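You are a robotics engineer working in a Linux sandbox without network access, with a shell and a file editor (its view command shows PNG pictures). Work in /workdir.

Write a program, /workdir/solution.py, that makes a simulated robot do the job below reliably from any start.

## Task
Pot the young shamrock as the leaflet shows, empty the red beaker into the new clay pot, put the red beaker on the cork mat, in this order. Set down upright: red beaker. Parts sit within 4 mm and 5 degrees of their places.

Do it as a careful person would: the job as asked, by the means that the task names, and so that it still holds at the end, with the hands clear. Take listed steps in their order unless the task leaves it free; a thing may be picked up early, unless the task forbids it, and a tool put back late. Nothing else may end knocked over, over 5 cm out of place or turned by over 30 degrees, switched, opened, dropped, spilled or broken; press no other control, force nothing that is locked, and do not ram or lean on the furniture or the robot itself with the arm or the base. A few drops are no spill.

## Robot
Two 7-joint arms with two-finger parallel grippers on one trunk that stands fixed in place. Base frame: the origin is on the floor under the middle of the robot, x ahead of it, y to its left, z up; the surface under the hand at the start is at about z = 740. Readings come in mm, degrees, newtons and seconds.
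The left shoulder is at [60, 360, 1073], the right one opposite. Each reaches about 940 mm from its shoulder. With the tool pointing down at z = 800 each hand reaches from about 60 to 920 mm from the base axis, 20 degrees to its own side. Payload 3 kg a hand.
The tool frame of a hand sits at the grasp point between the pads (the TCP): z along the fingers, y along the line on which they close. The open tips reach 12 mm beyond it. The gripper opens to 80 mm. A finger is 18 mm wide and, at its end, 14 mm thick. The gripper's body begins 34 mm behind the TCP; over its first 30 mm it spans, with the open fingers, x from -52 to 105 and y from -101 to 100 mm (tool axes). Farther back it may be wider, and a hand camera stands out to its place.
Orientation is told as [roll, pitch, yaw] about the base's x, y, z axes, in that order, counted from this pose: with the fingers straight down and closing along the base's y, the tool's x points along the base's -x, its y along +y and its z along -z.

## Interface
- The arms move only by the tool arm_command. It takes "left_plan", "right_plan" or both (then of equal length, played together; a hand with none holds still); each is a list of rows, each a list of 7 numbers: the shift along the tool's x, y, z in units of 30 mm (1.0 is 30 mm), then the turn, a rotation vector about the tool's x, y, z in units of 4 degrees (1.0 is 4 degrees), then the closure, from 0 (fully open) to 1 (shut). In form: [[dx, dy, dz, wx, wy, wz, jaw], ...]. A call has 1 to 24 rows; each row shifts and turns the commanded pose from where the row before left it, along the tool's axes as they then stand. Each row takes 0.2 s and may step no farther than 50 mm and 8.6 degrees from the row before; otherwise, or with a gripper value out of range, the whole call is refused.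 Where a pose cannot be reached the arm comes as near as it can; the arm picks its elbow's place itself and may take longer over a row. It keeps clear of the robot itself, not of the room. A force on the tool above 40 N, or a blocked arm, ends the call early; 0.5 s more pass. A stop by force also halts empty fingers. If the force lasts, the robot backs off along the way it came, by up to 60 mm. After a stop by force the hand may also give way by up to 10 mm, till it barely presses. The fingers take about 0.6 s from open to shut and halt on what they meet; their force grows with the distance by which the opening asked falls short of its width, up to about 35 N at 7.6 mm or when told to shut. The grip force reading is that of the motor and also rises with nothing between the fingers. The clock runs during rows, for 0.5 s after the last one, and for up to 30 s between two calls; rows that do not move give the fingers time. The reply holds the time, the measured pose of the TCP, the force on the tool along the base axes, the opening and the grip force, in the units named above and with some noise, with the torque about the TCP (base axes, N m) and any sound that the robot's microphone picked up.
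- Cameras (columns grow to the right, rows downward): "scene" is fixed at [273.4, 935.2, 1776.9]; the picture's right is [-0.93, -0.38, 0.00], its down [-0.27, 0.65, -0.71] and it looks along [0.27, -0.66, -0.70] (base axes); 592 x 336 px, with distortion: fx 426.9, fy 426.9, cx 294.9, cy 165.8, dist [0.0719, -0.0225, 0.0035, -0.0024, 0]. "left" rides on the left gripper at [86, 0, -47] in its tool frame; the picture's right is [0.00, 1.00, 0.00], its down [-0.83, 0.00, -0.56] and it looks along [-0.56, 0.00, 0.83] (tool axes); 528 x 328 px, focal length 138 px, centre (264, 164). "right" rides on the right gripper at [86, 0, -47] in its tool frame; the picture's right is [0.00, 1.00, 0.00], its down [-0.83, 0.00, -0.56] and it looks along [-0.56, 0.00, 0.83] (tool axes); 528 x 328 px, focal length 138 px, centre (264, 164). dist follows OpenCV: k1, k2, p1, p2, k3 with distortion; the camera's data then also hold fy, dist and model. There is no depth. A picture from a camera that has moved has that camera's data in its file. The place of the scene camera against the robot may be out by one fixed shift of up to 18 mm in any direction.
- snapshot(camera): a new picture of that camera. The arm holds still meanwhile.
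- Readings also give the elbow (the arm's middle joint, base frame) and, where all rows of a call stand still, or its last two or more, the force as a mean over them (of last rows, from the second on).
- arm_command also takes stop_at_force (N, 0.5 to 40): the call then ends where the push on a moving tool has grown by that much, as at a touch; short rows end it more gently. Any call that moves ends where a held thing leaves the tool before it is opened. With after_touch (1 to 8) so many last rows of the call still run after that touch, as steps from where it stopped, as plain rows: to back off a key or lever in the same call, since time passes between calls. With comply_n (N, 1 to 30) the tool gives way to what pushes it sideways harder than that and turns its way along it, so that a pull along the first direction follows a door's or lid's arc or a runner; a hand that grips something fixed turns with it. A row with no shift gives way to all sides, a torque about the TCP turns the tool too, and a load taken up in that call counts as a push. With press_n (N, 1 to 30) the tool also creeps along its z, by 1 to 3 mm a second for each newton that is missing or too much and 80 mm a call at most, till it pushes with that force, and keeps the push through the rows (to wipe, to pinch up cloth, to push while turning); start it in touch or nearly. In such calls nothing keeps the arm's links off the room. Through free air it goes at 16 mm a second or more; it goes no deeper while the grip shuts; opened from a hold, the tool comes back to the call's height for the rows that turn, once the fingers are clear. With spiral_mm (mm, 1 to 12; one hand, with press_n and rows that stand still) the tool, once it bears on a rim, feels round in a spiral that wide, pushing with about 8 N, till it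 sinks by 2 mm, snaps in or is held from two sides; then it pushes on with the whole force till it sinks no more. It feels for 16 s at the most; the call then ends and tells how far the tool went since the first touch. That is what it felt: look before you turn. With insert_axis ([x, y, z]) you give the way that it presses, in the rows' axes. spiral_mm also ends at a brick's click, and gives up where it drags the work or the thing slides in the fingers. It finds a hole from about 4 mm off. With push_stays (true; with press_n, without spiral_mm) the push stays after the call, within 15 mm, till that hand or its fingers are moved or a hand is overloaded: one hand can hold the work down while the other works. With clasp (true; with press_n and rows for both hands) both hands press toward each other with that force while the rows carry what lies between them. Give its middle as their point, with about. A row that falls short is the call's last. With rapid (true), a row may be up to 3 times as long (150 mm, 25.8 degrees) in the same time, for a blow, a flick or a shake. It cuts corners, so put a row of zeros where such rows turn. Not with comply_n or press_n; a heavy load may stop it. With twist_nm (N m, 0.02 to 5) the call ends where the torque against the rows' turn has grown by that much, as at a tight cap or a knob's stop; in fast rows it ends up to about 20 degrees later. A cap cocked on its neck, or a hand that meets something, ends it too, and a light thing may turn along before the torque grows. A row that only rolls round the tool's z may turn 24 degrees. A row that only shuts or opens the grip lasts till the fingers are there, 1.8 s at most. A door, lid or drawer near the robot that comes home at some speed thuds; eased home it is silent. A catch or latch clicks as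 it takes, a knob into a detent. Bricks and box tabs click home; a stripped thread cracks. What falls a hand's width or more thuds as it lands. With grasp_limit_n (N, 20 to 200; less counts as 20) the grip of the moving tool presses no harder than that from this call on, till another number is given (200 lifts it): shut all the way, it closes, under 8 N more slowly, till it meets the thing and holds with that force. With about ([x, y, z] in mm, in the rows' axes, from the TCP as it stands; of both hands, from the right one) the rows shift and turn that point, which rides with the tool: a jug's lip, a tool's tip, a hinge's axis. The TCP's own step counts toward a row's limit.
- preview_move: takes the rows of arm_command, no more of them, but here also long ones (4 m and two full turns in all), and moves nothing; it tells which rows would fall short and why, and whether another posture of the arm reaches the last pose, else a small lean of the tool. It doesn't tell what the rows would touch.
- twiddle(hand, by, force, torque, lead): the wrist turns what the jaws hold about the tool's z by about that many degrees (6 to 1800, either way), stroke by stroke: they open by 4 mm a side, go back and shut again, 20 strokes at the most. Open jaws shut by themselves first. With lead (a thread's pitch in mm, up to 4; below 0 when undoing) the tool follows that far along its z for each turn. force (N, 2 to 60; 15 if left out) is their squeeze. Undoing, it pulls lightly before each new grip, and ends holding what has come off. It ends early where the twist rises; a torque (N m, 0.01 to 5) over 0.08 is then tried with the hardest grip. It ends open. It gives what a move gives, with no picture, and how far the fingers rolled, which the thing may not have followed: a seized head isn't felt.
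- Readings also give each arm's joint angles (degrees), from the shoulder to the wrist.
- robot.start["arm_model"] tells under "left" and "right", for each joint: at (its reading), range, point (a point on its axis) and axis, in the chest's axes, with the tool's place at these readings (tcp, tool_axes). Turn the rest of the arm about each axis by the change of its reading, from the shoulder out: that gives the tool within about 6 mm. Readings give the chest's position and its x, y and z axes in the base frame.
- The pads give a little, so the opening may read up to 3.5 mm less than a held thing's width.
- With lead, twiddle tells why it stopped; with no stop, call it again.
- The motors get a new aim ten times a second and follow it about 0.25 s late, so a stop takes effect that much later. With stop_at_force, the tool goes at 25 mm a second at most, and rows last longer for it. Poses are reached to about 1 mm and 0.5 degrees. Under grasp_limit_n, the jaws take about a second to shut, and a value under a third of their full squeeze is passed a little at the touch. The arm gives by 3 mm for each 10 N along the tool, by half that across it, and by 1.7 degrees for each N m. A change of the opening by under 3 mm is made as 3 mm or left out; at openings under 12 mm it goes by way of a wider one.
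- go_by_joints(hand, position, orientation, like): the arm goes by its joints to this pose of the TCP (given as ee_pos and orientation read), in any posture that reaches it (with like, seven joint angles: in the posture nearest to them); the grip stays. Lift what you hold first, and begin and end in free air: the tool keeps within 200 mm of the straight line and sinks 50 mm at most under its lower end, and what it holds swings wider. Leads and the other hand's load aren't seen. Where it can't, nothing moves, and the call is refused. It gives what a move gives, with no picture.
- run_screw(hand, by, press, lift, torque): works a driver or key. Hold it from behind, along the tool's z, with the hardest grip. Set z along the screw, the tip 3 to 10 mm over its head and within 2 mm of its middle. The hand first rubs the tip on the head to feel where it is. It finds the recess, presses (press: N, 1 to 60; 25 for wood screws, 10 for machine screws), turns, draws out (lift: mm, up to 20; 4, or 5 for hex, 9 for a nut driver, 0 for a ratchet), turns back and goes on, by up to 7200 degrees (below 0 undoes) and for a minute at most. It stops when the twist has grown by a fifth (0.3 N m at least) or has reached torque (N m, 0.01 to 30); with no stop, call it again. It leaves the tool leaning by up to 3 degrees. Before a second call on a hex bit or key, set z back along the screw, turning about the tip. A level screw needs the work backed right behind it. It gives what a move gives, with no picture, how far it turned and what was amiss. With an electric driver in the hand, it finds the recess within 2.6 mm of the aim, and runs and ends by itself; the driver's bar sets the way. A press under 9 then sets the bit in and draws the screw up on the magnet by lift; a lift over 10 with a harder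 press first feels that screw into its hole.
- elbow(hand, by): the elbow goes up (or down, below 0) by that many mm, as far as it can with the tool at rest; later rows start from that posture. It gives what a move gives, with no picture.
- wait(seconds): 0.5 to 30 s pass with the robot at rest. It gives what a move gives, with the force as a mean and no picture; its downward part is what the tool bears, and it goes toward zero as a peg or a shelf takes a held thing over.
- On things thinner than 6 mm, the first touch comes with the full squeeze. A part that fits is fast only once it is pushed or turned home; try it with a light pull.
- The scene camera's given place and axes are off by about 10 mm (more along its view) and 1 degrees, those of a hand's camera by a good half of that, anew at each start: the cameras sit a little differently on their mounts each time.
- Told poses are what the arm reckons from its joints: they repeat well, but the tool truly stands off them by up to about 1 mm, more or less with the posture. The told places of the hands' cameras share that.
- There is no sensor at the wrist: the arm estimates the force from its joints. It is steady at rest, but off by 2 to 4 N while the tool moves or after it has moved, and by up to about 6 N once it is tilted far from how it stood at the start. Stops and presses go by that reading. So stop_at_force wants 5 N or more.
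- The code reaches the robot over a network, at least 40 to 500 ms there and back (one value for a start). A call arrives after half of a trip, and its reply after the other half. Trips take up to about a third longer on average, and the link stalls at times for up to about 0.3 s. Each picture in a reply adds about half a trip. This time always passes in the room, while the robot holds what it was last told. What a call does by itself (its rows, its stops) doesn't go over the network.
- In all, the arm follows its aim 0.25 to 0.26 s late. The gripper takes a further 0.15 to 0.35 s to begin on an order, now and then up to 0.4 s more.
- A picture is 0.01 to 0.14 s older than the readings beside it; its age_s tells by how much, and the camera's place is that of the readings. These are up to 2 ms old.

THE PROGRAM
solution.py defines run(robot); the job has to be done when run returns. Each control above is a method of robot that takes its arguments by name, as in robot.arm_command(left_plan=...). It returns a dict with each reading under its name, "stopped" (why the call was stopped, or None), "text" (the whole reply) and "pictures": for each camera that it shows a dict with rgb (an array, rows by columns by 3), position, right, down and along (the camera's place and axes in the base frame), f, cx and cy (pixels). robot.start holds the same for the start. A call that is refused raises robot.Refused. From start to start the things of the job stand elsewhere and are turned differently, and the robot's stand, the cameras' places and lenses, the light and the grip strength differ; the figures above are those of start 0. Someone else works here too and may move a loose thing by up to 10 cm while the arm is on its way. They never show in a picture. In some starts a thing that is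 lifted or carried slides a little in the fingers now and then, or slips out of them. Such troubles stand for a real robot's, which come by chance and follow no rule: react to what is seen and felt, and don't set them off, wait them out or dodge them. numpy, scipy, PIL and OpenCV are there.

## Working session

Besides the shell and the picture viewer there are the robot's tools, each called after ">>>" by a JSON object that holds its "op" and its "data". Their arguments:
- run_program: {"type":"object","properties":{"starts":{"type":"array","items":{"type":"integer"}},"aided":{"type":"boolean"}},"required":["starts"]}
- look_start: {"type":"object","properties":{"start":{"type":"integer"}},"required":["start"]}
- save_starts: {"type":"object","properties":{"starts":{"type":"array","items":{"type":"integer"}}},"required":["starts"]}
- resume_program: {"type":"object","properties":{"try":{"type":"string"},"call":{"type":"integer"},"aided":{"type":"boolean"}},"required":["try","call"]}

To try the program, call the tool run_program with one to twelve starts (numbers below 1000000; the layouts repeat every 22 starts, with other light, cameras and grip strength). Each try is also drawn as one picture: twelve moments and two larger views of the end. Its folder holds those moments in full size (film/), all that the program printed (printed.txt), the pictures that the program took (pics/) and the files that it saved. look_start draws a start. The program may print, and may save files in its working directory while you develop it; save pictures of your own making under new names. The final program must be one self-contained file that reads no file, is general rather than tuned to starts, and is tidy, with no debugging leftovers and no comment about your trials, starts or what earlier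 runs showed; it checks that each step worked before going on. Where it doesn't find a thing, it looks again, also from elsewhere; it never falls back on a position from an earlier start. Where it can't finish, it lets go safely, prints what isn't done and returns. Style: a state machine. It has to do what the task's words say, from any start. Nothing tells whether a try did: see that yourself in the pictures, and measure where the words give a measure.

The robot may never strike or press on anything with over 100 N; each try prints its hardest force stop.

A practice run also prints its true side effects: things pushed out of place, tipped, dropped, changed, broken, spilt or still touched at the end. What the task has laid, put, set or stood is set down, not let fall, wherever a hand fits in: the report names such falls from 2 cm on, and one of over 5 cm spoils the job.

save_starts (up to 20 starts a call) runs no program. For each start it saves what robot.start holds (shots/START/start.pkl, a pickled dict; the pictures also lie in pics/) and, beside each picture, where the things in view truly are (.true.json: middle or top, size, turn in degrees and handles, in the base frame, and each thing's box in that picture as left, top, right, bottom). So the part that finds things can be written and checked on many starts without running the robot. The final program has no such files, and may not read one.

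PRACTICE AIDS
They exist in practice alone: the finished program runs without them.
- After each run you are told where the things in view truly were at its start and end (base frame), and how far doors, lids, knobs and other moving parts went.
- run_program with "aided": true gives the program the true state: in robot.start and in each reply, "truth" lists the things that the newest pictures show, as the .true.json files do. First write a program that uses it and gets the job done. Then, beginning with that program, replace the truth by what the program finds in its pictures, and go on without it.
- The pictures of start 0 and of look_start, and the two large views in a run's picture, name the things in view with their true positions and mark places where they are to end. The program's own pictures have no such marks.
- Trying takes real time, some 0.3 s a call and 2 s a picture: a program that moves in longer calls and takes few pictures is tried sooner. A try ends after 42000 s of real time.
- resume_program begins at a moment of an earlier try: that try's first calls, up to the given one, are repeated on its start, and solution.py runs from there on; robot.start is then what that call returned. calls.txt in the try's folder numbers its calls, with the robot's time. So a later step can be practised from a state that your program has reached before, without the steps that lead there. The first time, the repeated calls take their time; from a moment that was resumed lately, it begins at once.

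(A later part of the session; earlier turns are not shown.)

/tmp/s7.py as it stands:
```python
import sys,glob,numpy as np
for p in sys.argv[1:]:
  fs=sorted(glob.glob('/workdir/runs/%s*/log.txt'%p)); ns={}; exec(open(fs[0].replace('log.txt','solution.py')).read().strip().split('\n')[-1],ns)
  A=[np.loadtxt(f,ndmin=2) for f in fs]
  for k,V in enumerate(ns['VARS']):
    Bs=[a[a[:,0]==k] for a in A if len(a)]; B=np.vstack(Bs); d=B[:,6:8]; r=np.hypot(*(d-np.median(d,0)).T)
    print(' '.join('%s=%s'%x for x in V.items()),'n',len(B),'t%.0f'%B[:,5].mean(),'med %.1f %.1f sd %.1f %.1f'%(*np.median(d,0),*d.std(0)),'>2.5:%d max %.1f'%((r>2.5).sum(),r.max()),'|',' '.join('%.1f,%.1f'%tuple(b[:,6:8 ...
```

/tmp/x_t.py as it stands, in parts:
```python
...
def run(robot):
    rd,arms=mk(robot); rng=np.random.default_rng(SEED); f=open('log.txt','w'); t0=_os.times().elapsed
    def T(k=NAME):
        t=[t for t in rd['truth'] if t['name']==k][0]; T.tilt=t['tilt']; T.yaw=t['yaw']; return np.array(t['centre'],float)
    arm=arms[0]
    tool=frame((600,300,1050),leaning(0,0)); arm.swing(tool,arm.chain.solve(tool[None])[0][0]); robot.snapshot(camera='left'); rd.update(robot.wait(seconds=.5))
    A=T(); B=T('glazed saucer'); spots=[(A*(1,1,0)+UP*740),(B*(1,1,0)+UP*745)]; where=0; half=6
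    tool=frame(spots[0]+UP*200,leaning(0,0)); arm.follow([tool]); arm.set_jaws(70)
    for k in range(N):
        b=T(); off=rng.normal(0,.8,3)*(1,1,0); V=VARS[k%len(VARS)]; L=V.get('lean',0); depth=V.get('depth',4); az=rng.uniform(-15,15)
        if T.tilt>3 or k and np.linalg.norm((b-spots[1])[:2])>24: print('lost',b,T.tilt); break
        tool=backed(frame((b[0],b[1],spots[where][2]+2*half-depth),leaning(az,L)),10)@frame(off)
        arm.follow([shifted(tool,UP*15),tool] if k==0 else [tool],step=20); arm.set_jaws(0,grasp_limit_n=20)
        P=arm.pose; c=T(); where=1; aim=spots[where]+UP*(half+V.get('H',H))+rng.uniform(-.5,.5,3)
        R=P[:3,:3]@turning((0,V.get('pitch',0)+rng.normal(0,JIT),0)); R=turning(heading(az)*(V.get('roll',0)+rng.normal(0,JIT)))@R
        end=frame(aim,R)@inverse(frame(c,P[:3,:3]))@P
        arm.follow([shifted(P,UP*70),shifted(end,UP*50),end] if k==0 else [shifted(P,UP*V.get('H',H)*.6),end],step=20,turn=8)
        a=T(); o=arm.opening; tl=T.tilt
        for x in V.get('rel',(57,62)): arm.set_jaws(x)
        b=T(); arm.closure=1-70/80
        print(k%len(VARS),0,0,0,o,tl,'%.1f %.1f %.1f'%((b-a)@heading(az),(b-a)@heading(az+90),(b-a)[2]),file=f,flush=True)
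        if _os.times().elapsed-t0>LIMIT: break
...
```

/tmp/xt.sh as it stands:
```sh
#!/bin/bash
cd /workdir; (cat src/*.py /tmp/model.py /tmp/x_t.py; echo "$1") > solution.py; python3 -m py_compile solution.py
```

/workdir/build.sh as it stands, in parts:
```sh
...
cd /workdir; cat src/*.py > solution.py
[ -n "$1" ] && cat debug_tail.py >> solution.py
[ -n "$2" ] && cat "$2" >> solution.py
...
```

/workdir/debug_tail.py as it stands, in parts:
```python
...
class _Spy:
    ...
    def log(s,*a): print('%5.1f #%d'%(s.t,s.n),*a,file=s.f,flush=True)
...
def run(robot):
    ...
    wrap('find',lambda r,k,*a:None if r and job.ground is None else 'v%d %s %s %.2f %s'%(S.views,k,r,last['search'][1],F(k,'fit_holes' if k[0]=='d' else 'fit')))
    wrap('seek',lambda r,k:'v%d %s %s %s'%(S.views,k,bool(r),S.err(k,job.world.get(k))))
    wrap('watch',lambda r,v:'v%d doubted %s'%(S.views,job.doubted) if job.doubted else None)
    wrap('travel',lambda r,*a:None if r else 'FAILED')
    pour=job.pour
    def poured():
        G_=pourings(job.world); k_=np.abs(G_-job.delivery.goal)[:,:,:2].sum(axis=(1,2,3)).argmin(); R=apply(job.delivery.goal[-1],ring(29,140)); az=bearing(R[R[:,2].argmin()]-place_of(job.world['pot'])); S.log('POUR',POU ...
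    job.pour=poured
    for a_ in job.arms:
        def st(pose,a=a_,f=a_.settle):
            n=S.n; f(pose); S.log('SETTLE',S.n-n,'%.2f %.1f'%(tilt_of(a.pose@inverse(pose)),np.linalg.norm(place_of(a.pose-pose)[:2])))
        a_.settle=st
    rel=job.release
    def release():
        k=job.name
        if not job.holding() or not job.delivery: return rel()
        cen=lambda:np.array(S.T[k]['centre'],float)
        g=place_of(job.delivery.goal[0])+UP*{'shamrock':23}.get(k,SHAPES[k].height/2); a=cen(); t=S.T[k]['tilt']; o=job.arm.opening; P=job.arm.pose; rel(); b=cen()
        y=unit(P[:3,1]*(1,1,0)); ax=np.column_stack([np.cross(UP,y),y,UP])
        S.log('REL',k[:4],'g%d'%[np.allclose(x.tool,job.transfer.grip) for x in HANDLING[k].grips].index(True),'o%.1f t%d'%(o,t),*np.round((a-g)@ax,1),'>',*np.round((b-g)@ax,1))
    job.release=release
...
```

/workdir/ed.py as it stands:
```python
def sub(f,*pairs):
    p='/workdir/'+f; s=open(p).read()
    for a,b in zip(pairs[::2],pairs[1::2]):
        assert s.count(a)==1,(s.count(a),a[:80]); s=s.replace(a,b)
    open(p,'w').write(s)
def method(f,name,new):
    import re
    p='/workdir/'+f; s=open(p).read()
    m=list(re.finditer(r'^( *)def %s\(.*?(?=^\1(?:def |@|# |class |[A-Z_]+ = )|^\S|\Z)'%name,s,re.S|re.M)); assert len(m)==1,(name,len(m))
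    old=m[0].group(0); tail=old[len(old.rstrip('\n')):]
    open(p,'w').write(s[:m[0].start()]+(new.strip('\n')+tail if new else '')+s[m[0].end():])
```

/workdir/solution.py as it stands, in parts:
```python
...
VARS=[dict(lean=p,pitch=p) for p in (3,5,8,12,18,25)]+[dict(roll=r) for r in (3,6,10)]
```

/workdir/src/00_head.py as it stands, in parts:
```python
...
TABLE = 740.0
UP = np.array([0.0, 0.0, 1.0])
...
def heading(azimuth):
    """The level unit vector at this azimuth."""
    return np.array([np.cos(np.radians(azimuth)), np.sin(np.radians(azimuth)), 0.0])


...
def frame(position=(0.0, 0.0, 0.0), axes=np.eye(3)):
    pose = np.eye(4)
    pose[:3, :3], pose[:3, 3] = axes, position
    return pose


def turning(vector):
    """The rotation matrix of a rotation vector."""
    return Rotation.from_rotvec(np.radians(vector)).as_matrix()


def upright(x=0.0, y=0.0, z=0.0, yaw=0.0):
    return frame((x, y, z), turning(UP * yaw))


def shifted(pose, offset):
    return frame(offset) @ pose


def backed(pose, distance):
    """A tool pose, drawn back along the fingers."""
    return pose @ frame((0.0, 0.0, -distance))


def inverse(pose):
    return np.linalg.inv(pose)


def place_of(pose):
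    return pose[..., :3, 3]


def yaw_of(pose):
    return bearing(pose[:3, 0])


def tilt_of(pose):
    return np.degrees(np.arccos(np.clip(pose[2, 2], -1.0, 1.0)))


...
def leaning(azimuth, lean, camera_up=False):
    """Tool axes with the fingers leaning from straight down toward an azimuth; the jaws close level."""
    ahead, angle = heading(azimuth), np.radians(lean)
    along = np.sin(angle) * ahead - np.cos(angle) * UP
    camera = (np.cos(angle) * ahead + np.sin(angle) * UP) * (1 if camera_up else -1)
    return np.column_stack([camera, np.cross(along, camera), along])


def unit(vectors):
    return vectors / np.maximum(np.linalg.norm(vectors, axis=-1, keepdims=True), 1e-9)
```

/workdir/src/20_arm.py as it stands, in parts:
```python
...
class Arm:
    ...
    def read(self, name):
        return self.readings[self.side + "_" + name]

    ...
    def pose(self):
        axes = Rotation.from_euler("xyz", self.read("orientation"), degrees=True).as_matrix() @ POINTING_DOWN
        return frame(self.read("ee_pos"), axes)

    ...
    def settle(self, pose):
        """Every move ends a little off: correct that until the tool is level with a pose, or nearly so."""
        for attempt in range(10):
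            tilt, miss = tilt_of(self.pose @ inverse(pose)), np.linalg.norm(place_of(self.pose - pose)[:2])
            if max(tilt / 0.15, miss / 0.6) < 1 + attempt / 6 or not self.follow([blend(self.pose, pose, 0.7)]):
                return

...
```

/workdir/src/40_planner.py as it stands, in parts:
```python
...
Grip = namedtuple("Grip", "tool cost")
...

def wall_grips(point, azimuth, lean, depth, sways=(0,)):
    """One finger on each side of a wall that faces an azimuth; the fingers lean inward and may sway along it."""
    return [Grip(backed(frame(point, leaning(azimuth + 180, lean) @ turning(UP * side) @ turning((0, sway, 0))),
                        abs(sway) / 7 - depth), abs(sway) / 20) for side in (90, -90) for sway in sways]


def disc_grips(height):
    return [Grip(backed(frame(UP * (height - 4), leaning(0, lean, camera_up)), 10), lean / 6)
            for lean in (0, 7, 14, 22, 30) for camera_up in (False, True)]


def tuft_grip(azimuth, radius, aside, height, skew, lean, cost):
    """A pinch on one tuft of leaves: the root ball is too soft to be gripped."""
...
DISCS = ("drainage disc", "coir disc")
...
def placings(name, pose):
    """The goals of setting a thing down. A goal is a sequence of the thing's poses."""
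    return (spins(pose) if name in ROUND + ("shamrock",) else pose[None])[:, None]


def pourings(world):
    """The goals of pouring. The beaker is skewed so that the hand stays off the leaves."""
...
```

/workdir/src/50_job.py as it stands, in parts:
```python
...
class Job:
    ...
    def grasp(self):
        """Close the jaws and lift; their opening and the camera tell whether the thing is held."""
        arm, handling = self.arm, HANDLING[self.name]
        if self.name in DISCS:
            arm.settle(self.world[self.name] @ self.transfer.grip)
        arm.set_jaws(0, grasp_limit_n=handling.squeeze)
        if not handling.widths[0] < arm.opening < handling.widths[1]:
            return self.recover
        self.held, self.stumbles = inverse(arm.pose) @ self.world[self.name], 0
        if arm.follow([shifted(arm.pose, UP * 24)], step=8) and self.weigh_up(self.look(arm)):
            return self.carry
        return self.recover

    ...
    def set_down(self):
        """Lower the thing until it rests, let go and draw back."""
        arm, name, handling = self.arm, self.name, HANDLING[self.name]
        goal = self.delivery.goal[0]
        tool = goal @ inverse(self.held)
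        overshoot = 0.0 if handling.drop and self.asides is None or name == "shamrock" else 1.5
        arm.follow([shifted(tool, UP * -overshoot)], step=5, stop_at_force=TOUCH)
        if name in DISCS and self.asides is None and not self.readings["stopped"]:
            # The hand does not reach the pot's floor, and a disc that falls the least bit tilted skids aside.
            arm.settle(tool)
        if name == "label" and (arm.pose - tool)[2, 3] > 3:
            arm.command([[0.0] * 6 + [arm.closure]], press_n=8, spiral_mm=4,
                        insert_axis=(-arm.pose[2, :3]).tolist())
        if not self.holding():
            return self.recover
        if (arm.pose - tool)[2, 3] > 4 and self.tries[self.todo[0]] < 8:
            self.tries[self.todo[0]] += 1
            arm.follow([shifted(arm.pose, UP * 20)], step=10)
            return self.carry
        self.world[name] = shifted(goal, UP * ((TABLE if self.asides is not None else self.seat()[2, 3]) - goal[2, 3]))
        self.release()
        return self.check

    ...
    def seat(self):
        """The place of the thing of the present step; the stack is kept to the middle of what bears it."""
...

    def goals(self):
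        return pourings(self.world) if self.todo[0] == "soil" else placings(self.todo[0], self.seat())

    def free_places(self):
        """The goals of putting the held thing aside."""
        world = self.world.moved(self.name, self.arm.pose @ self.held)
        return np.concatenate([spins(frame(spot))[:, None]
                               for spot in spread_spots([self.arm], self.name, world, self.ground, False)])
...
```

```bash
cd /workdir; python3 /tmp/s7.py 082; cat runs/082*/log.txt | sort -s -k1,1n | awk '{if($1!=p)printf "\n%s: ",$1; p=$1; printf "(%s,%s t%s) ",$7,$8,$6}'
```

```text
lean=3 pitch=3 n 13 t3 med 3.1 -0.1 sd 2.3 0.7 >2.5:4 max 4.1 | 3.1,0.3 2.0,-0.2
lean=5 pitch=5 n 13 t5 med -0.1 0.0 sd 1.7 0.9 >2.5:3 max 4.2 | 0.5,0.5 -0.1,-0.4
lean=8 pitch=8 n 13 t8 med 0.0 -0.2 sd 1.3 0.9 >2.5:1 max 3.0 | 0.2,-0.3 -1.1,0.2
lean=12 pitch=12 n 13 t12 med -1.0 0.0 sd 1.2 0.8 >2.5:0 max 2.2 | -1.2,0.1 -0.9,0.1
lean=18 pitch=18 n 12 t18 med -2.0 -0.1 sd 1.6 0.8 >2.5:2 max 4.0 | -2.1,-0.2 -2.5,-0.2
lean=25 pitch=25 n 12 t25 med -4.1 0.1 sd 3.4 0.7 >2.5:4 max 6.9 | -4.2,0.2 -5.4,-0.2
roll=3 n 12 t3 med 0.2 -1.1 sd 0.8 2.0 >2.5:2 max 4.1 | -0.1,-0.8 0.1,-2.6
roll=6 n 12 t6 med 0.6 0.6 sd 0.7 1.6 >2.5:2 max 2.7 | 0.6,0.8 0.2,0.2
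roll=10 n 12 t10 med 0.0 0.5 sd 0.5 1.2 >2.5:1 max 2.7 | 0.2,0.4 0.0,0.6
(3.1,-0.3 t3) (1.9,1.2 t3) (5.0,0.6 t3) (4.1,-0.5 t3) (-0.8,1.1 t3) (5.1,-0.1 t3) (-0.2,1.0 t3) (5.1,-0.6 t3) (-0.9,-1.1 t3) (5.1,-0.3 t3) (4.1,0.4 t3) (-0.2,-1.0 t3) (1.0,0.2 t3) 
1: (-0.0,1.0 t4) (-0.2,1.0 t5) (-1.1,-0.9 t5) (2.0,0.1 t5) (2.1,1.9 t5) (0.0,0.0 t4) (-1.0,-1.0 t4) (4.1,-0.2 t5) (-2.9,1.2 t5) (-1.0,-0.0 t5) (-0.1,-1.0 t5) (1.1,-0.9 t5) (-1.1,-0.8 t5) 
2: (0.7,-1.2 t8) (-1.9,-1.2 t8) (1.2,0.8 t8) (1.2,0.8 t8) (0.2,-1.0 t8) (0.0,0.0 t8) (-1.7,1.4 t8) (-3.0,-0.3 t8) (0.2,1.0 t8) (-2.2,-0.5 t8) (-1.0,-0.2 t8) (-0.2,-1.0 t8) (-0.0,1.0 t9) 
3: (-3.0,0.0 t12) (0.0,0.0 t12) (0.1,-1.0 t12) (-1.0,0.0 t12) (-1.0,-0.1 t12) (-2.0,2.0 t12) (1.0,1.0 t12) (-3.1,-0.3 t12) (-0.1,1.0 t12) (-1.0,0.0 t12) (-1.0,-0.1 t12) (-2.0,-1.0 t13) (0.0,0.0 t12) 
4: (-2.1,0.7 t18) (-2.0,1.1 t18) (-2.1,-0.6 t18) (-5.8,-1.4 t18) (-1.0,-0.0 t18) (0.1,-1.0 t18) (-1.0,-0.1 t18) (-2.0,0.1 t18) (-4.1,-0.3 t18) (-1.2,0.7 t18) (-2.0,-0.0 t18) (-4.8,-1.6 t18) 
5: (-4.1,-0.2 t25) (2.0,-0.4 t25) (-3.9,0.8 t25) (-10.0,0.3 t25) (-2.0,0.1 t25) (-7.3,0.5 t25) (-2.9,0.6 t25) (-5.1,0.1 t25) (-6.1,0.2 t24) (-11.0,-0.7 t25) (-3.1,-1.8 t25) (-4.1,0.1 t25) 
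6: (-0.1,1.0 t3) (1.0,-0.2 t3) (-0.2,-1.0 t3) (0.8,-1.2 t3) (-0.0,-1.0 t3) (-1.9,-2.1 t3) (1.1,-0.9 t3) (-0.7,1.2 t4) (0.5,-3.1 t3) (0.4,-3.1 t3) (-1.0,-5.0 t3) (0.4,-5.0 t3) 
7: (1.0,0.2 t7) (0.9,2.1 t6) (1.0,2.0 t6) (1.1,-2.0 t6) (0.0,0.0 t7) (-0.5,2.2 t6) (0.2,-1.0 t6) (0.1,-2.0 t6) (1.0,2.0 t6) (1.0,1.0 t6) (-0.8,-1.2 t6) (-0.5,2.2 t6) 
8: (0.0,1.0 t9) (0.1,1.0 t10) (0.1,-1.0 t10) (0.0,0.0 t10) (0.9,1.1 t10) (0.0,0.0 t10) (-0.0,-1.0 t10) (-0.1,-1.0 t10) (-1.2,1.9 t10) (0.1,1.0 t10) (0.0,0.0 t10) (1.2,2.9 t11) 
```

```bash
cd /workdir
sed -i 's/where=0; half=6$/where=0; half=6+.5*(NAME[0]=="c")/' /tmp/x_t.py; /tmp/xt.sh 'NAME="coir disc"; H=16; VARS=[dict(lean=p,pitch=p) for p in (0,1,4,7,10,14,20,28)]'
```

```text
(no output)
```

>>> {"op": "run_program", "data": {"starts": [3,15], "aided": true}}

```text
start 3: the program ran to its end; ended at 457 s after 305 calls; force stops 0; side effects: none; picture: runs/083_start3/film.png
truly, at the start (base frame, mm): wooden pot stand middle [741.0, 20.0, 750.0], turned -89.0 degrees; yellow name label middle [632.0, -127.0, 769.0], turned -100.0 degrees; glazed saucer middle [639.0, 271.0, 753.0], turned -81.0 degrees; new clay pot middle [852.0, 247.0, 783.0], turned -76.0 degrees; drainage disc middle [782.0, 441.0, 746.0], turned -102.0 degrees; coir disc middle [615.0, 434.0, 747.0], turned 7.0 degrees; young shamrock middle [670.0, -422.0, 763.0], turned 180.0 degrees; red beaker middle [753.0, -165.0, 810.0], turned 157.0 degrees; cork mat top [625.0, -265.0, 745.0], turned -118.0 degrees; fifth young leaf tuft middle [655.0, -400.0, 834.0], turned to 0.0 degrees (shut -45.0, open 60.0); fourth young leaf tuft middle [686.0, -401.0, 836.0], turned to 0.0 degrees (shut -45.0, open 60.0); first young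 leaf tuft middle [642.0, -430.0, 830.0], turned to 0.0 degrees (shut -45.0, open 60.0); third young leaf tuft middle [695.0, -429.0, 838.0], turned to 0.0 degrees (shut -45.0, open 60.0); second young leaf tuft middle [670.0, -450.0, 834.0], turned to 0.0 degrees (shut -45.0, open 60.0)
truly, at the end (base frame, mm): wooden pot stand middle [741.0, 20.0, 750.0], turned -89.0 degrees; yellow name label middle [632.0, -127.0, 769.0], turned -100.0 degrees; glazed saucer middle [639.0, 271.0, 754.0], turned -81.0 degrees; new clay pot middle [852.0, 247.0, 783.0], turned -76.0 degrees; drainage disc middle [782.0, 441.0, 746.0], turned -102.0 degrees; coir disc middle [638.0, 272.0, 753.0], turned 2.0 degrees; young shamrock middle [670.0, -422.0, 763.0], turned 180.0 degrees; red beaker middle [753.0, -165.0, 810.0], turned 157.0 degrees; cork mat top [625.0, -265.0, 745.0], turned -118.0 degrees; little label block middle [632.0, -127.0, 750.0], turned -100.0 degrees; fifth young leaf tuft middle [655.0, -400.0, 834.0], turned to 0.0 degrees (shut -45.0, open 60.0); fourth young leaf tuft middle [686.0, -401.0, 836.0], turned to 0.0 degrees (shut -45.0, open 60.0); first young leaf tuft middle [642.0, -430.0, 830.0], turned to 0.0 degrees (shut -45.0, open 60.0); third young leaf tuft middle [695.0, -429.0, 838.0], turned to 0.0 degrees (shut -45.0, open 60.0); second young leaf tuft middle [670.0, -450.0, 834.0], turned to 0.0 degrees (shut -45.0, open 60.0)
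truly, parts that move: fifth young leaf tuft turns from -45 (shut) to 60 (open) degrees: 0 at the start, 0 to 0 on the way, 0 at the end; fourth young leaf tuft turns from -45 (shut) to 60 (open) degrees: 0 at the start, 0 to 0 on the way, 0 at the end; first young leaf tuft turns from -45 (shut) to 60 (open) degrees: 0 at the start, 0 to 0 on the way, 0 at the end; third young leaf tuft turns from -45 (shut) to 60 (open) degrees: 0 at the start, 0 to 0 on the way, 0 at the end; second young leaf tuft turns from -45 (shut) to 60 (open) degrees: 0 at the start, 0 to 0 on the way, 0 at the end

start 15: the program ran to its end; ended at 477 s after 285 calls; force stops 0; side effects: none; picture: runs/083_start15/film.png
truly, at the start (base frame, mm): wooden pot stand middle [812.0, -82.0, 750.0], turned -110.0 degrees; yellow name label middle [609.0, -144.0, 769.0], turned -70.0 degrees; glazed saucer middle [604.0, 166.0, 753.0], turned 111.0 degrees; new clay pot middle [829.0, 148.0, 783.0], turned -73.0 degrees; drainage disc middle [755.0, 321.0, 746.0], turned 152.0 degrees; coir disc middle [630.0, 384.0, 747.0], turned 109.0 degrees; young shamrock middle [803.0, -316.0, 763.0], turned 89.0 degrees; red beaker middle [762.0, -401.0, 810.0], turned 75.0 degrees; cork mat top [651.0, -374.0, 745.0], turned -86.0 degrees; second young leaf tuft middle [775.0, -316.0, 834.0], turned to 0.0 degrees (shut -45.0, open 60.0); third young leaf tuft middle [795.0, -341.0, 838.0], turned to 0.0 degrees (shut -45.0, open 60.0); first young leaf tuft middle [795.0, -288.0, 830.0], turned to 0.0 degrees (shut -45.0, open 60.0); little label block middle [609.0, -144.0, 750.0], turned -70.0 degrees; cork mat middle [651.0, -374.0, 743.0], turned -86.0 degrees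; fifth young leaf tuft middle [826.0, -301.0, 834.0], turned to 0.0 degrees (shut -45.0, open 60.0); fourth young leaf tuft middle [824.0, -333.0, 836.0], turned to 0.0 degrees (shut -45.0, open 60.0)
truly, at the end (base frame, mm): wooden pot stand middle [812.0, -82.0, 750.0], turned -110.0 degrees; yellow name label middle [609.0, -144.0, 769.0], turned -70.0 degrees; glazed saucer middle [604.0, 166.0, 754.0], turned 111.0 degrees; new clay pot middle [829.0, 148.0, 783.0], turned -73.0 degrees; drainage disc middle [755.0, 321.0, 746.0], turned 152.0 degrees; coir disc middle [601.0, 164.0, 753.0], turned 114.0 degrees; young shamrock middle [803.0, -316.0, 763.0], turned 89.0 degrees; red beaker middle [762.0, -401.0, 810.0], turned 75.0 degrees; cork mat top [651.0, -374.0, 745.0], turned -86.0 degrees; little label block middle [609.0, -144.0, 750.0], turned -70.0 degrees; second young leaf tuft middle [775.0, -316.0, 834.0], turned to 0.0 degrees (shut -45.0, open 60.0); third young leaf tuft middle [795.0, -341.0, 838.0], turned to 0.0 degrees (shut -45.0, open 60.0); first young leaf tuft middle [795.0, -288.0, 830.0], turned to 0.0 degrees (shut -45.0, open 60.0); cork mat middle [651.0, -374.0, 743.0], turned -86.0 degrees; fifth young leaf tuft middle [826.0, -301.0, 834.0], turned to 0.0 degrees (shut -45.0, open 60.0); fourth young leaf tuft middle [824.0, -333.0, 836.0], turned to 0.0 degrees (shut -45.0, open 60.0)
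truly, parts that move: second young leaf tuft turns from -45 (shut) to 60 (open) degrees: 0 at the start, 0 to 0 on the way, 0 at the end; third young leaf tuft turns from -45 (shut) to 60 (open) degrees: 0 at the start, 0 to 0 on the way, 0 at the end; first young leaf tuft turns from -45 (shut) to 60 (open) degrees: 0 at the start, 0 to 0 on the way, 0 at the end; fifth young leaf tuft turns from -45 (shut) to 60 (open) degrees: 0 at the start, 0 to 0 on the way, 0 at the end; fourth young leaf tuft turns from -45 (shut) to 60 (open) degrees: 0 at the start, 0 to 0 on the way, 0 at the end
```

```bash
cd /workdir && python3 /tmp/s7.py 083; cat runs/083*/log.txt | sort -s -k1,1n | awk '{if($1!=p)printf "\n%s: ",$1; p=$1; printf "%.0f ",$7}'
```

```text
lean=0 pitch=0 n 15 t0 med 0.0 0.0 sd 0.7 1.4 >2.5:1 max 3.7 | -0.1,-0.4 -0.1,0.9
lean=1 pitch=1 n 15 t1 med 0.2 -0.1 sd 1.8 0.6 >2.5:1 max 5.3 | 1.0,-0.3 -0.6,0.0
lean=4 pitch=4 n 15 t4 med 0.0 0.0 sd 1.1 0.7 >2.5:0 max 2.3 | 0.1,0.3 0.3,0.1
lean=7 pitch=7 n 15 t7 med 0.0 0.0 sd 0.9 0.5 >2.5:0 max 2.2 | -0.3,-0.2 0.2,-0.2
lean=10 pitch=10 n 14 t10 med 0.0 0.0 sd 1.0 0.3 >2.5:0 max 2.0 | -0.4,0.0 -0.7,0.3
lean=14 pitch=14 n 14 t14 med -1.6 0.1 sd 1.2 0.6 >2.5:1 max 2.6 | -1.2,-0.2 -1.3,-0.1
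lean=20 pitch=20 n 14 t20 med -3.0 -0.3 sd 1.0 0.6 >2.5:0 max 2.1 | -3.0,-0.2 -3.0,-0.2
lean=28 pitch=28 n 14 t28 med -4.1 0.0 sd 0.5 0.6 >2.5:0 max 1.2 | -3.9,0.1 -4.4,-0.2
0 1 -1 0 -0 -1 0 0 1 -0 -0 0 0 -2 0 
1: 2 2 0 1 2 1 -1 -1 0 -2 0 0 -5 2 1 
2: 1 0 -1 -1 1 0 1 2 1 0 -1 -1 -1 2 0 
3: -1 -1 2 0 -1 0 -1 1 -1 0 0 1 0 1 -1 
4: 0 0 0 -2 -2 1 0 1 -2 0 -1 0 -1 -2 
5: -2 -2 1 0 -1 -2 -2 -0 -3 -1 -2 -3 0 0 
6: -4 -2 -3 -4 -3 -3 -2 -2 -3 -1 -5 -3 -3 -4 
7: -4 -4 -4 -4 -4 -4 -3 -4 -5 -4 -4 -5 -4 -4 
```

```bash
cd /workdir && python3 - <<'E'
s=open('/tmp/x_t.py').read()
s=s.replace("        if T.tilt>3 or","        if BASE: spots[1]=T(BASE)*(1,1,0)+UP*752; T()\n        if T.tilt>3 or")
s=s.replace("+rng.uniform(-.5,.5,3)","+rng.uniform(-.5,.5,3)+rng.normal(0,1.5,3)*(1,1,0)*bool(BASE)")
s=s.replace("print(k%len(VARS),0,0,0,o,","m=T(BASE)-spots[1] if BASE else np.zeros(3)\n        print(k%len(VARS),'%.1f %.1f %.1f'%((a-spots[1])@heading(az),m@heading(az),m@heading(az+90)),o,")
s=s.replace("JIT=.3","JIT=.3; BASE=None")
open('/tmp/x_t.py','w').write(s)
E
/tmp/xt.sh 'NAME="coir disc"; BASE="drainage disc"; H=16; VARS=[dict(lean=p,pitch=p) for p in (0,4,7,10,14)]'
```

```text
(no output)
```

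>>> {"op": "run_program", "data": {"starts": [3,4], "aided": true}}

```text
start 3: the program ran to its end; ended at 484 s after 330 calls; force stops 0; side effects: none; picture: runs/084_start3/film.png
truly, at the start (base frame, mm): wooden pot stand middle [741.0, 20.0, 750.0], turned -89.0 degrees; yellow name label middle [632.0, -127.0, 769.0], turned -100.0 degrees; glazed saucer middle [639.0, 271.0, 753.0], turned -81.0 degrees; new clay pot middle [852.0, 247.0, 783.0], turned -76.0 degrees; drainage disc middle [782.0, 441.0, 746.0], turned -102.0 degrees; coir disc middle [615.0, 434.0, 747.0], turned 7.0 degrees; young shamrock middle [670.0, -422.0, 763.0], turned 180.0 degrees; red beaker middle [753.0, -165.0, 810.0], turned 157.0 degrees; cork mat top [625.0, -265.0, 745.0], turned -118.0 degrees; fifth young leaf tuft middle [655.0, -400.0, 834.0], turned to 0.0 degrees (shut -45.0, open 60.0); fourth young leaf tuft middle [686.0, -401.0, 836.0], turned to 0.0 degrees (shut -45.0, open 60.0); first young leaf tuft middle [642.0, -430.0, 830.0], turned to 0.0 degrees (shut -45.0, open 60.0); third young leaf tuft middle [695.0, -429.0, 838.0], turned to 0.0 degrees (shut -45.0, open 60.0); second young leaf tuft middle [670.0, -450.0, 834.0], turned to 0.0 degrees (shut -45.0, open 60.0)
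truly, at the end (base frame, mm): wooden pot stand middle [741.0, 20.0, 750.0], turned -89.0 degrees; yellow name label middle [632.0, -127.0, 769.0], turned -100.0 degrees; glazed saucer middle [639.0, 271.0, 753.0], turned -81.0 degrees; new clay pot middle [852.0, 247.0, 783.0], turned -76.0 degrees; drainage disc middle [782.0, 441.0, 746.0], turned -102.0 degrees; coir disc middle [780.0, 444.0, 759.0], turned 5.0 degrees; young shamrock middle [670.0, -422.0, 763.0], turned 180.0 degrees; red beaker middle [753.0, -165.0, 810.0], turned 157.0 degrees; cork mat top [625.0, -265.0, 745.0], turned -118.0 degrees; fifth young leaf tuft middle [655.0, -400.0, 834.0], turned to 0.0 degrees (shut -45.0, open 60.0); fourth young leaf tuft middle [686.0, -401.0, 836.0], turned to 0.0 degrees (shut -45.0, open 60.0); first young leaf tuft middle [642.0, -430.0, 830.0], turned to 0.0 degrees (shut -45.0, open 60.0); third young leaf tuft middle [695.0, -429.0, 838.0], turned to 0.0 degrees (shut -45.0, open 60.0); second young leaf tuft middle [670.0, -450.0, 834.0], turned to 0.0 degrees (shut -45.0, open 60.0)
truly, parts that move: fifth young leaf tuft turns from -45 (shut) to 60 (open) degrees: 0 at the start, 0 to 0 on the way, 0 at the end; fourth young leaf tuft turns from -45 (shut) to 60 (open) degrees: 0 at the start, 0 to 0 on the way, 0 at the end; first young leaf tuft turns from -45 (shut) to 60 (open) degrees: 0 at the start, 0 to 0 on the way, 0 at the end; third young leaf tuft turns from -45 (shut) to 60 (open) degrees: 0 at the start, 0 to 0 on the way, 0 at the end; second young leaf tuft turns from -45 (shut) to 60 (open) degrees: 0 at the start, 0 to 0 on the way, 0 at the end

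start 4: the program ran to its end; ended at 476 s after 350 calls; force stops 0; side effects: none; picture: runs/084_start4/film.png
truly, at the start (base frame, mm): wooden pot stand middle [677.0, 42.0, 750.0], turned -63.0 degrees; yellow name label middle [623.0, -138.0, 769.0], turned -99.0 degrees; glazed saucer middle [651.0, 270.0, 753.0], turned -168.0 degrees; new clay pot middle [854.0, 396.0, 783.0], turned 87.0 degrees; drainage disc middle [583.0, 439.0, 746.0], turned -116.0 degrees; coir disc middle [717.0, 411.0, 747.0], turned 50.0 degrees; young shamrock middle [745.0, -314.0, 763.0], turned 125.0 degrees; red beaker middle [787.0, -162.0, 810.0], turned 85.0 degrees; cork mat top [589.0, -290.0, 745.0], turned -87.0 degrees; first young leaf tuft middle [722.0, -296.0, 830.0], turned to 0.0 degrees (shut -45.0, open 60.0); second young leaf tuft middle [723.0, -330.0, 834.0], turned to 0.0 degrees (shut -45.0, open 60.0); fifth young leaf tuft middle [754.0, -288.0, 834.0], turned to 0.0 degrees (shut -45.0, open 60.0); third young leaf tuft middle [754.0, -338.0, 838.0], turned to 0.0 degrees (shut -45.0, open 60.0); fourth young leaf tuft middle [772.0, -314.0, 836.0], turned to 0.0 degrees (shut -45.0, open 60.0); little label block middle [623.0, -138.0, 750.0], turned -99.0 degrees; cork mat middle [589.0, -290.0, 743.0], turned -87.0 degrees
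truly, at the end (base frame, mm): wooden pot stand middle [677.0, 42.0, 750.0], turned -63.0 degrees; yellow name label middle [623.0, -138.0, 769.0], turned -99.0 degrees; glazed saucer middle [651.0, 270.0, 753.0], turned -168.0 degrees; new clay pot middle [854.0, 396.0, 783.0], turned 87.0 degrees; drainage disc middle [582.0, 439.0, 746.0], turned -116.0 degrees; coir disc middle [581.0, 440.0, 759.0], turned 41.0 degrees; young shamrock middle [745.0, -314.0, 763.0], turned 125.0 degrees; red beaker middle [787.0, -162.0, 810.0], turned 85.0 degrees; cork mat top [589.0, -290.0, 745.0], turned -87.0 degrees; first young leaf tuft middle [722.0, -296.0, 830.0], turned to 0.0 degrees (shut -45.0, open 60.0); second young leaf tuft middle [723.0, -330.0, 834.0], turned to 0.0 degrees (shut -45.0, open 60.0); fifth young leaf tuft middle [754.0, -288.0, 834.0], turned to 0.0 degrees (shut -45.0, open 60.0); third young leaf tuft middle [754.0, -338.0, 838.0], turned to 0.0 degrees (shut -45.0, open 60.0); fourth young leaf tuft middle [772.0, -314.0, 836.0], turned to 0.0 degrees (shut -45.0, open 60.0); little label block middle [623.0, -138.0, 750.0], turned -99.0 degrees; cork mat middle [589.0, -290.0, 743.0], turned -87.0 degrees
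truly, parts that move: first young leaf tuft turns from -45 (shut) to 60 (open) degrees: 0 at the start, 0 to 0 on the way, 0 at the end; second young leaf tuft turns from -45 (shut) to 60 (open) degrees: 0 at the start, 0 to 0 on the way, 0 at the end; fifth young leaf tuft turns from -45 (shut) to 60 (open) degrees: 0 at the start, 0 to 0 on the way, 0 at the end; third young leaf tuft turns from -45 (shut) to 60 (open) degrees: 0 at the start, 0 to 0 on the way, 0 at the end; fourth young leaf tuft turns from -45 (shut) to 60 (open) degrees: 0 at the start, 0 to 0 on the way, 0 at the end
```

```bash
cd /workdir && python3 /tmp/s7.py 084; cat runs/084*/log.txt | sort -k1,1n -k2,2g | awk '{if($1!=p)printf "\n%s: ",$1; p=$1; printf "%.0f>%.0f%s ",$2,$7,($3*$3+$4*$4>1.1?"*":"")}'
```

```text
lean=0 pitch=0 n 27 t0 med 0.6 0.1 sd 1.6 2.4 >2.5:12 max 6.0 | 0.1,1.2 1.0,0.4
lean=4 pitch=4 n 27 t4 med 2.0 -0.1 sd 1.4 0.8 >2.5:6 max 4.2 | 1.0,-0.0 1.3,0.0
lean=7 pitch=7 n 27 t7 med 1.0 -0.2 sd 1.1 0.9 >2.5:2 max 3.0 | 0.4,-0.8 0.6,-0.2
lean=10 pitch=10 n 27 t10 med -1.0 0.0 sd 1.3 0.7 >2.5:1 max 2.9 | -0.7,0.1 -0.4,0.0
lean=14 pitch=14 n 26 t14 med -2.5 -0.1 sd 1.1 0.6 >2.5:3 max 2.7 | -2.0,-0.2 -2.8,-0.0
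-5>2 -4>0 -2>1 -1>-2 -1>-2 -1>-1 -1>0 -1>-1 -1>1 -1>2 -0>1 -0>4 -0>0 -0>4 0>1 0>4 0>1 0>2 0>0 0>-2 0>0 1>-0 1>1 1>1 1>1 2>0 2>-1 
1: -3>2 -3>3 -3>2 -3>2 -3>2 -3>2 -2>-1 -1>-1 -1>1 -1>2 -1>0 -1>1 -1>1 -1>0 -1>1 -0>-1 -0>-2 -0>2 -0>2 0>1 0>2 1>3 1>2 1>2 2>1 2>2 3>-1 
2: -5>1 -4>2 -4>1 -4>1 -3>-1 -3>1 -3>-0 -3>0 -2>1 -2>1 -1>2 -1>1 -1>1 -1>1 -0>-1 -0>-1 -0>0 0>-1 0>-2 0>1 0>2 1>-1 1>2 1>-1 2>2 2>-0 3>1 
3: -5>0 -4>-0 -3>2 -2>-2 -2>-2 -1>-2 -1>-2 -1>-2 -1>1 -1>-2 -0>1 -0>-1 0>1 0>-2 1>-2 1>1 1>1 1>-1 1>-2 1>1 1>0 1>1 2>-1 2>-2 2>0 3>-1 4>0 
4: -2>-4 -2>-3 -1>-3 -1>-3 -1>-1 -1>-3 -0>-3 -0>0 -0>-3 0>-1 0>-2 0>-3 0>-4 0>-2 1>0 1>-4 1>-2 1>-3 1>-4 1>-2 1>-2 1>-3 1>-2 2>-2 2>-1 2>-2 
```

```bash
cd /workdir && python3 - <<'E'
from ed import *
method('src/20_arm.py','settle','')
sub('src/50_job.py','''        if self.name in DISCS:
            arm.settle(self.world[self.name] @ self.transfer.grip)
''','','''        if name in DISCS and self.asides is None and not self.readings["stopped"]:
            # The hand does not reach the pot's floor, and a disc that falls the least bit tilted skids aside.
            arm.settle(tool)
''','',
'''        self.world[name] = shifted(goal, UP * ((TABLE if self.asides is not None else self.seat()[2, 3]) - goal[2, 3]))
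''','''        level = self.seat()[2, 3] if self.asides is None else TABLE
        self.world[name] = upright(*place_of(goal)[:2], level, yaw_of(goal))
''')
method('src/50_job.py','goals','''
    def goals(self):
        step = self.todo[0]
        if step == "soil":
            return pourings(self.world)
        return placings(step, self.seat()) @ frame(axes=turning((0, TIPPED * (step in DISCS), 0)))
''')
method('src/40_planner.py','disc_grips','''
def disc_grips(height):
    """The more the hand leans in the pot, the farther the disc has to fall."""
    return [Grip(backed(frame(UP * (height - 4), leaning(0, TIPPED + lean, camera_up)), 10), abs(lean) / 6)
            for lean in (0, 7, -7, 14, -14, 19, -22, -30) for camera_up in (False, True)]
''')
sub('src/40_planner.py','''

def wall_grips(''','''
# The hand does not reach the pot's floor. A disc that falls flat may skid far aside, so it is let go tipped.
TIPPED = 11.0


def wall_grips(''')
sub('debug_tail.py',"""    for a_ in job.arms:
        def st(pose,a=a_,f=a_.settle):
            n=S.n; f(pose); S.log('SETTLE',S.n-n,'%.2f %.1f'%(tilt_of(a.pose@inverse(pose)),np.linalg.norm(place_of(a.pose-pose)[:2])))
        a_.settle=st
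""","","y=unit(P[:3,1]*(1,1,0));","y=unit((job.delivery.goal[0] if k in DISCS else P)[:3,1]*(1,1,0))*(-1 if k in DISCS else 1);")
E
grep -n -B3 -A3 "def swing" src/20_arm.py
./build.sh debug; cat /tmp/pl1.py; time python3 /tmp/pl1.py $(seq 0 21)
```

```text
159-                return False
160-        return True
161-
162:    def swing(self, pose, joints):
163-        """Go by the joints to a pose, in the posture nearest to the given one. True if the tool got there."""
164-        angles = Rotation.from_matrix(pose[:3, :3] @ POINTING_DOWN).as_euler("xyz", degrees=True)
165-        try:
1659 solution.py
exec(open('/tmp/pl.py').read())
for n in map(int,sys.argv[1:]):
    W=full(n); arms=arms_of(n); G=ground_of(W); s='%d '%n; t0=time.time()
    if not workable(arms,W,W['stand']):
        T=plan_stand(arms,W,G)
        if T: g=T.goals[0,0]; s+='STAND %s %.0fmm %.0fdeg '%(T.arm.side[0],*apart(g,W['stand'])); W['stand']=g
        else: s+='STAND NONE '
        s+='(%.0fs) '%(time.time()-t0)
    todo=list(SEATS)+['soil','beaker']
    for i,name in enumerate(todo):
        t0=time.time(); thing='beaker' if name=='soil' else name
        goal=W['stand']@SEATS[name] if name in SEATS else shifted(W['mat'],UP*5.6)
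        goals=pourings(W) if name=='soil' else placings(name,goal)
        s+=name[:4]+':'
        for _ in range(4):
            T=plan_step(arms,thing,goals,W,G,[k for k in todo[i:][::-1] if k not in('soil','label')])
            if not T: s+='NONE'; break
            gi=[k for k,g in enumerate(HANDLING[T.name].grips) if np.allclose(g.tool,T.grip)]
            s+='%s%d=%.0f'%(T.arm.side[0],gi[0],T.cost)
            if T.goals is goals:
                if name=='soil':
                    c,q,_=assess_goals(T.arm,'beaker',goals,T.grip,W); c+=posture_change(q,T.joints)
                    k=next(k for k in np.argsort(c) if deliver(T.arm,T.joints,'beaker',T.start,goals[k],T.grip,W)); s+=str(POURS[k]).replace(' ','')
                break
            W[T.name]=T.goals[0,0]; s+='[%s>%d,%d]'%(T.name[:2],*place_of(W[T.name])[:2])
        s+=' '+('(%.0fs) '%(time.time()-t0) if time.time()-t0>8 else '')
        if name!='soil': W[name]=goal
    print(s,flush=True)
0 sauc:r1=6 pot:l1=3 drai:l7=11 coir:l7=11 sham:r2=5 labe:l0=7 soil:r0=5[be>600,120]l0=8(195,60,60) (9s) beak:r0=4 
1 sauc:r1=7 pot:l1=3 drai:r2=9 coir:l11=12 sham:r2=5 labe:l0=5 soil:r0=4[be>560,-40]r0=6(345,-90,60) (9s) beak:r0=4 
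2 sauc:l1=7 pot:l1=2 drai:l1=8 coir:l1=7 sham:r2=5 labe:r0=9 soil:r0=6(270,-60,60) beak:r0=4 
3 sauc:l1=7 pot:l0=2 drai:l0=7 coir:l1=7 sham:r2=6 labe:l0=6 soil:r0=4[be>600,-240]r0=6(345,-90,60) (21s) beak:r0=3 
4 sauc:l1=6 pot:l1=3 drai:l1=7 coir:l1=6 sham:r0=3 labe:l0=5 soil:r0=9(75,-60,60) beak:r0=4 
5 sauc:r1=7 pot:l1=3[po>600,180]r1=3 drai:l1=5[dr>560,180]r1=8 (24s) coir:l1=5[co>560,180]r1=8 (18s) sham:r0=4 labe:l0=5 soil:r0=11(15,-60,60) beak:r0=5 
6 STAND r 0mm 13deg (2s) sauc:r1=6 pot:l1=3 drai:r1=7 coir:l11=12 sham:r0=3 labe:l0=10 soil:r0=6(60,-60,60) beak:r0=4 
7 sauc:l1=9 pot:l0=3 drai:l1=8 coir:l1=8 sham:r2=5 labe:l0=6 soil:r0=7(345,-60,60) beak:r0=4 
8 sauc:l1=6 pot:l1=3 drai:l1=7 coir:r6=16[sh>740,200]r7=13 (8s) sham:l4=9 labe:l0=8 soil:r0=7(120,-60,60) beak:r0=4 
9 sauc:l1=6 pot:l1=3 drai:l0=6 coir:l0=8 sham:r0=3 labe:r4=11 soil:r0=8(60,90,60) beak:r0=4 
10 sauc:r1=6 pot:l1=4 drai:l1=5[dr>560,160]r0=7 (23s) coir:l10=13 sham:r0=3 labe:l0=4[be>560,120]l0=8 soil:r0=6(60,-60,60) beak:r0=4 
11 sauc:r1=6 pot:l1=3 drai:l1=5[dr>560,160]r0=8 (24s) coir:l11=13 sham:r0=3 labe:l0=5 soil:r0=7(345,-60,60) beak:r0=4 
12 STAND l 21mm 26deg (10s) sauc:l1=6 pot:l1=3 drai:l1=7 coir:l1=6 sham:r2=6 labe:r4=11 soil:r0=8(225,-60,60) beak:r0=4 
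13 sauc:r1=6 pot:r0=3 drai:l1=5[dr>600,120]r0=7 (24s) coir:l0=7[co>640,80]r0=6 (17s) sham:r0=3 labe:r4=10 soil:r0=7(345,-60,60) beak:r0=4 
14 sauc:r1=6 pot:l0=2 drai:l1=9 coir:l0=7 sham:r0=6[be>680,200]r2=4 labe:r3=7 soil:r0=7(345,-60,60) beak:r0=5 
15 sauc:r1=6 pot:l0=4 drai:l1=6[dr>580,140]r0=7 (22s) coir:l10=14 sham:r0=4 labe:l0=6 soil:r0=8(15,-60,60) beak:r0=4 
16 sauc:r1=6 pot:l0=4 drai:r7=12 coir:l10=14 sham:l1=5 labe:r4=8 soil:r0=14(75,-60,40) beak:r0=5 
17 sauc:r1=7 pot:l0=2 drai:l1=8 coir:l0=7 sham:r2=5 labe:l0=4[be>600,220]l0=5 soil:l0=7(195,90,60) beak:r0=4 
18 sauc:r1=6 pot:r1=7 drai:l1=5[dr>640,80]r0=7 (19s) coir:r3=10 sham:r0=4 labe:r4=9 soil:r0=7(0,-90,60) beak:r0=4 
19 sauc:r1=6 pot:l0=2 drai:l1=8 coir:l6=12 sham:r0=4[be>720,-200]r2=5 labe:r0=3[be>660,-200]r4=10 soil:r0=6(270,-60,60) beak:r0=4 
20 STAND l 42mm 26deg (11s) sauc:l0=6 pot:l0=2 drai:l1=7 coir:l1=6 sham:r0=4 labe:r0=4[be>760,-260]l4=11 soil:r0=8(135,-60,60) beak:r0=4 
21 sauc:r1=6 pot:l0=2 drai:l3=10 coir:l2=9 sham:r0=3 labe:l0=8 soil:r0=13(60,-90,40) beak:r0=4 
real	7m39.994s
user	8m11.281s
sys	0m4.767s
```

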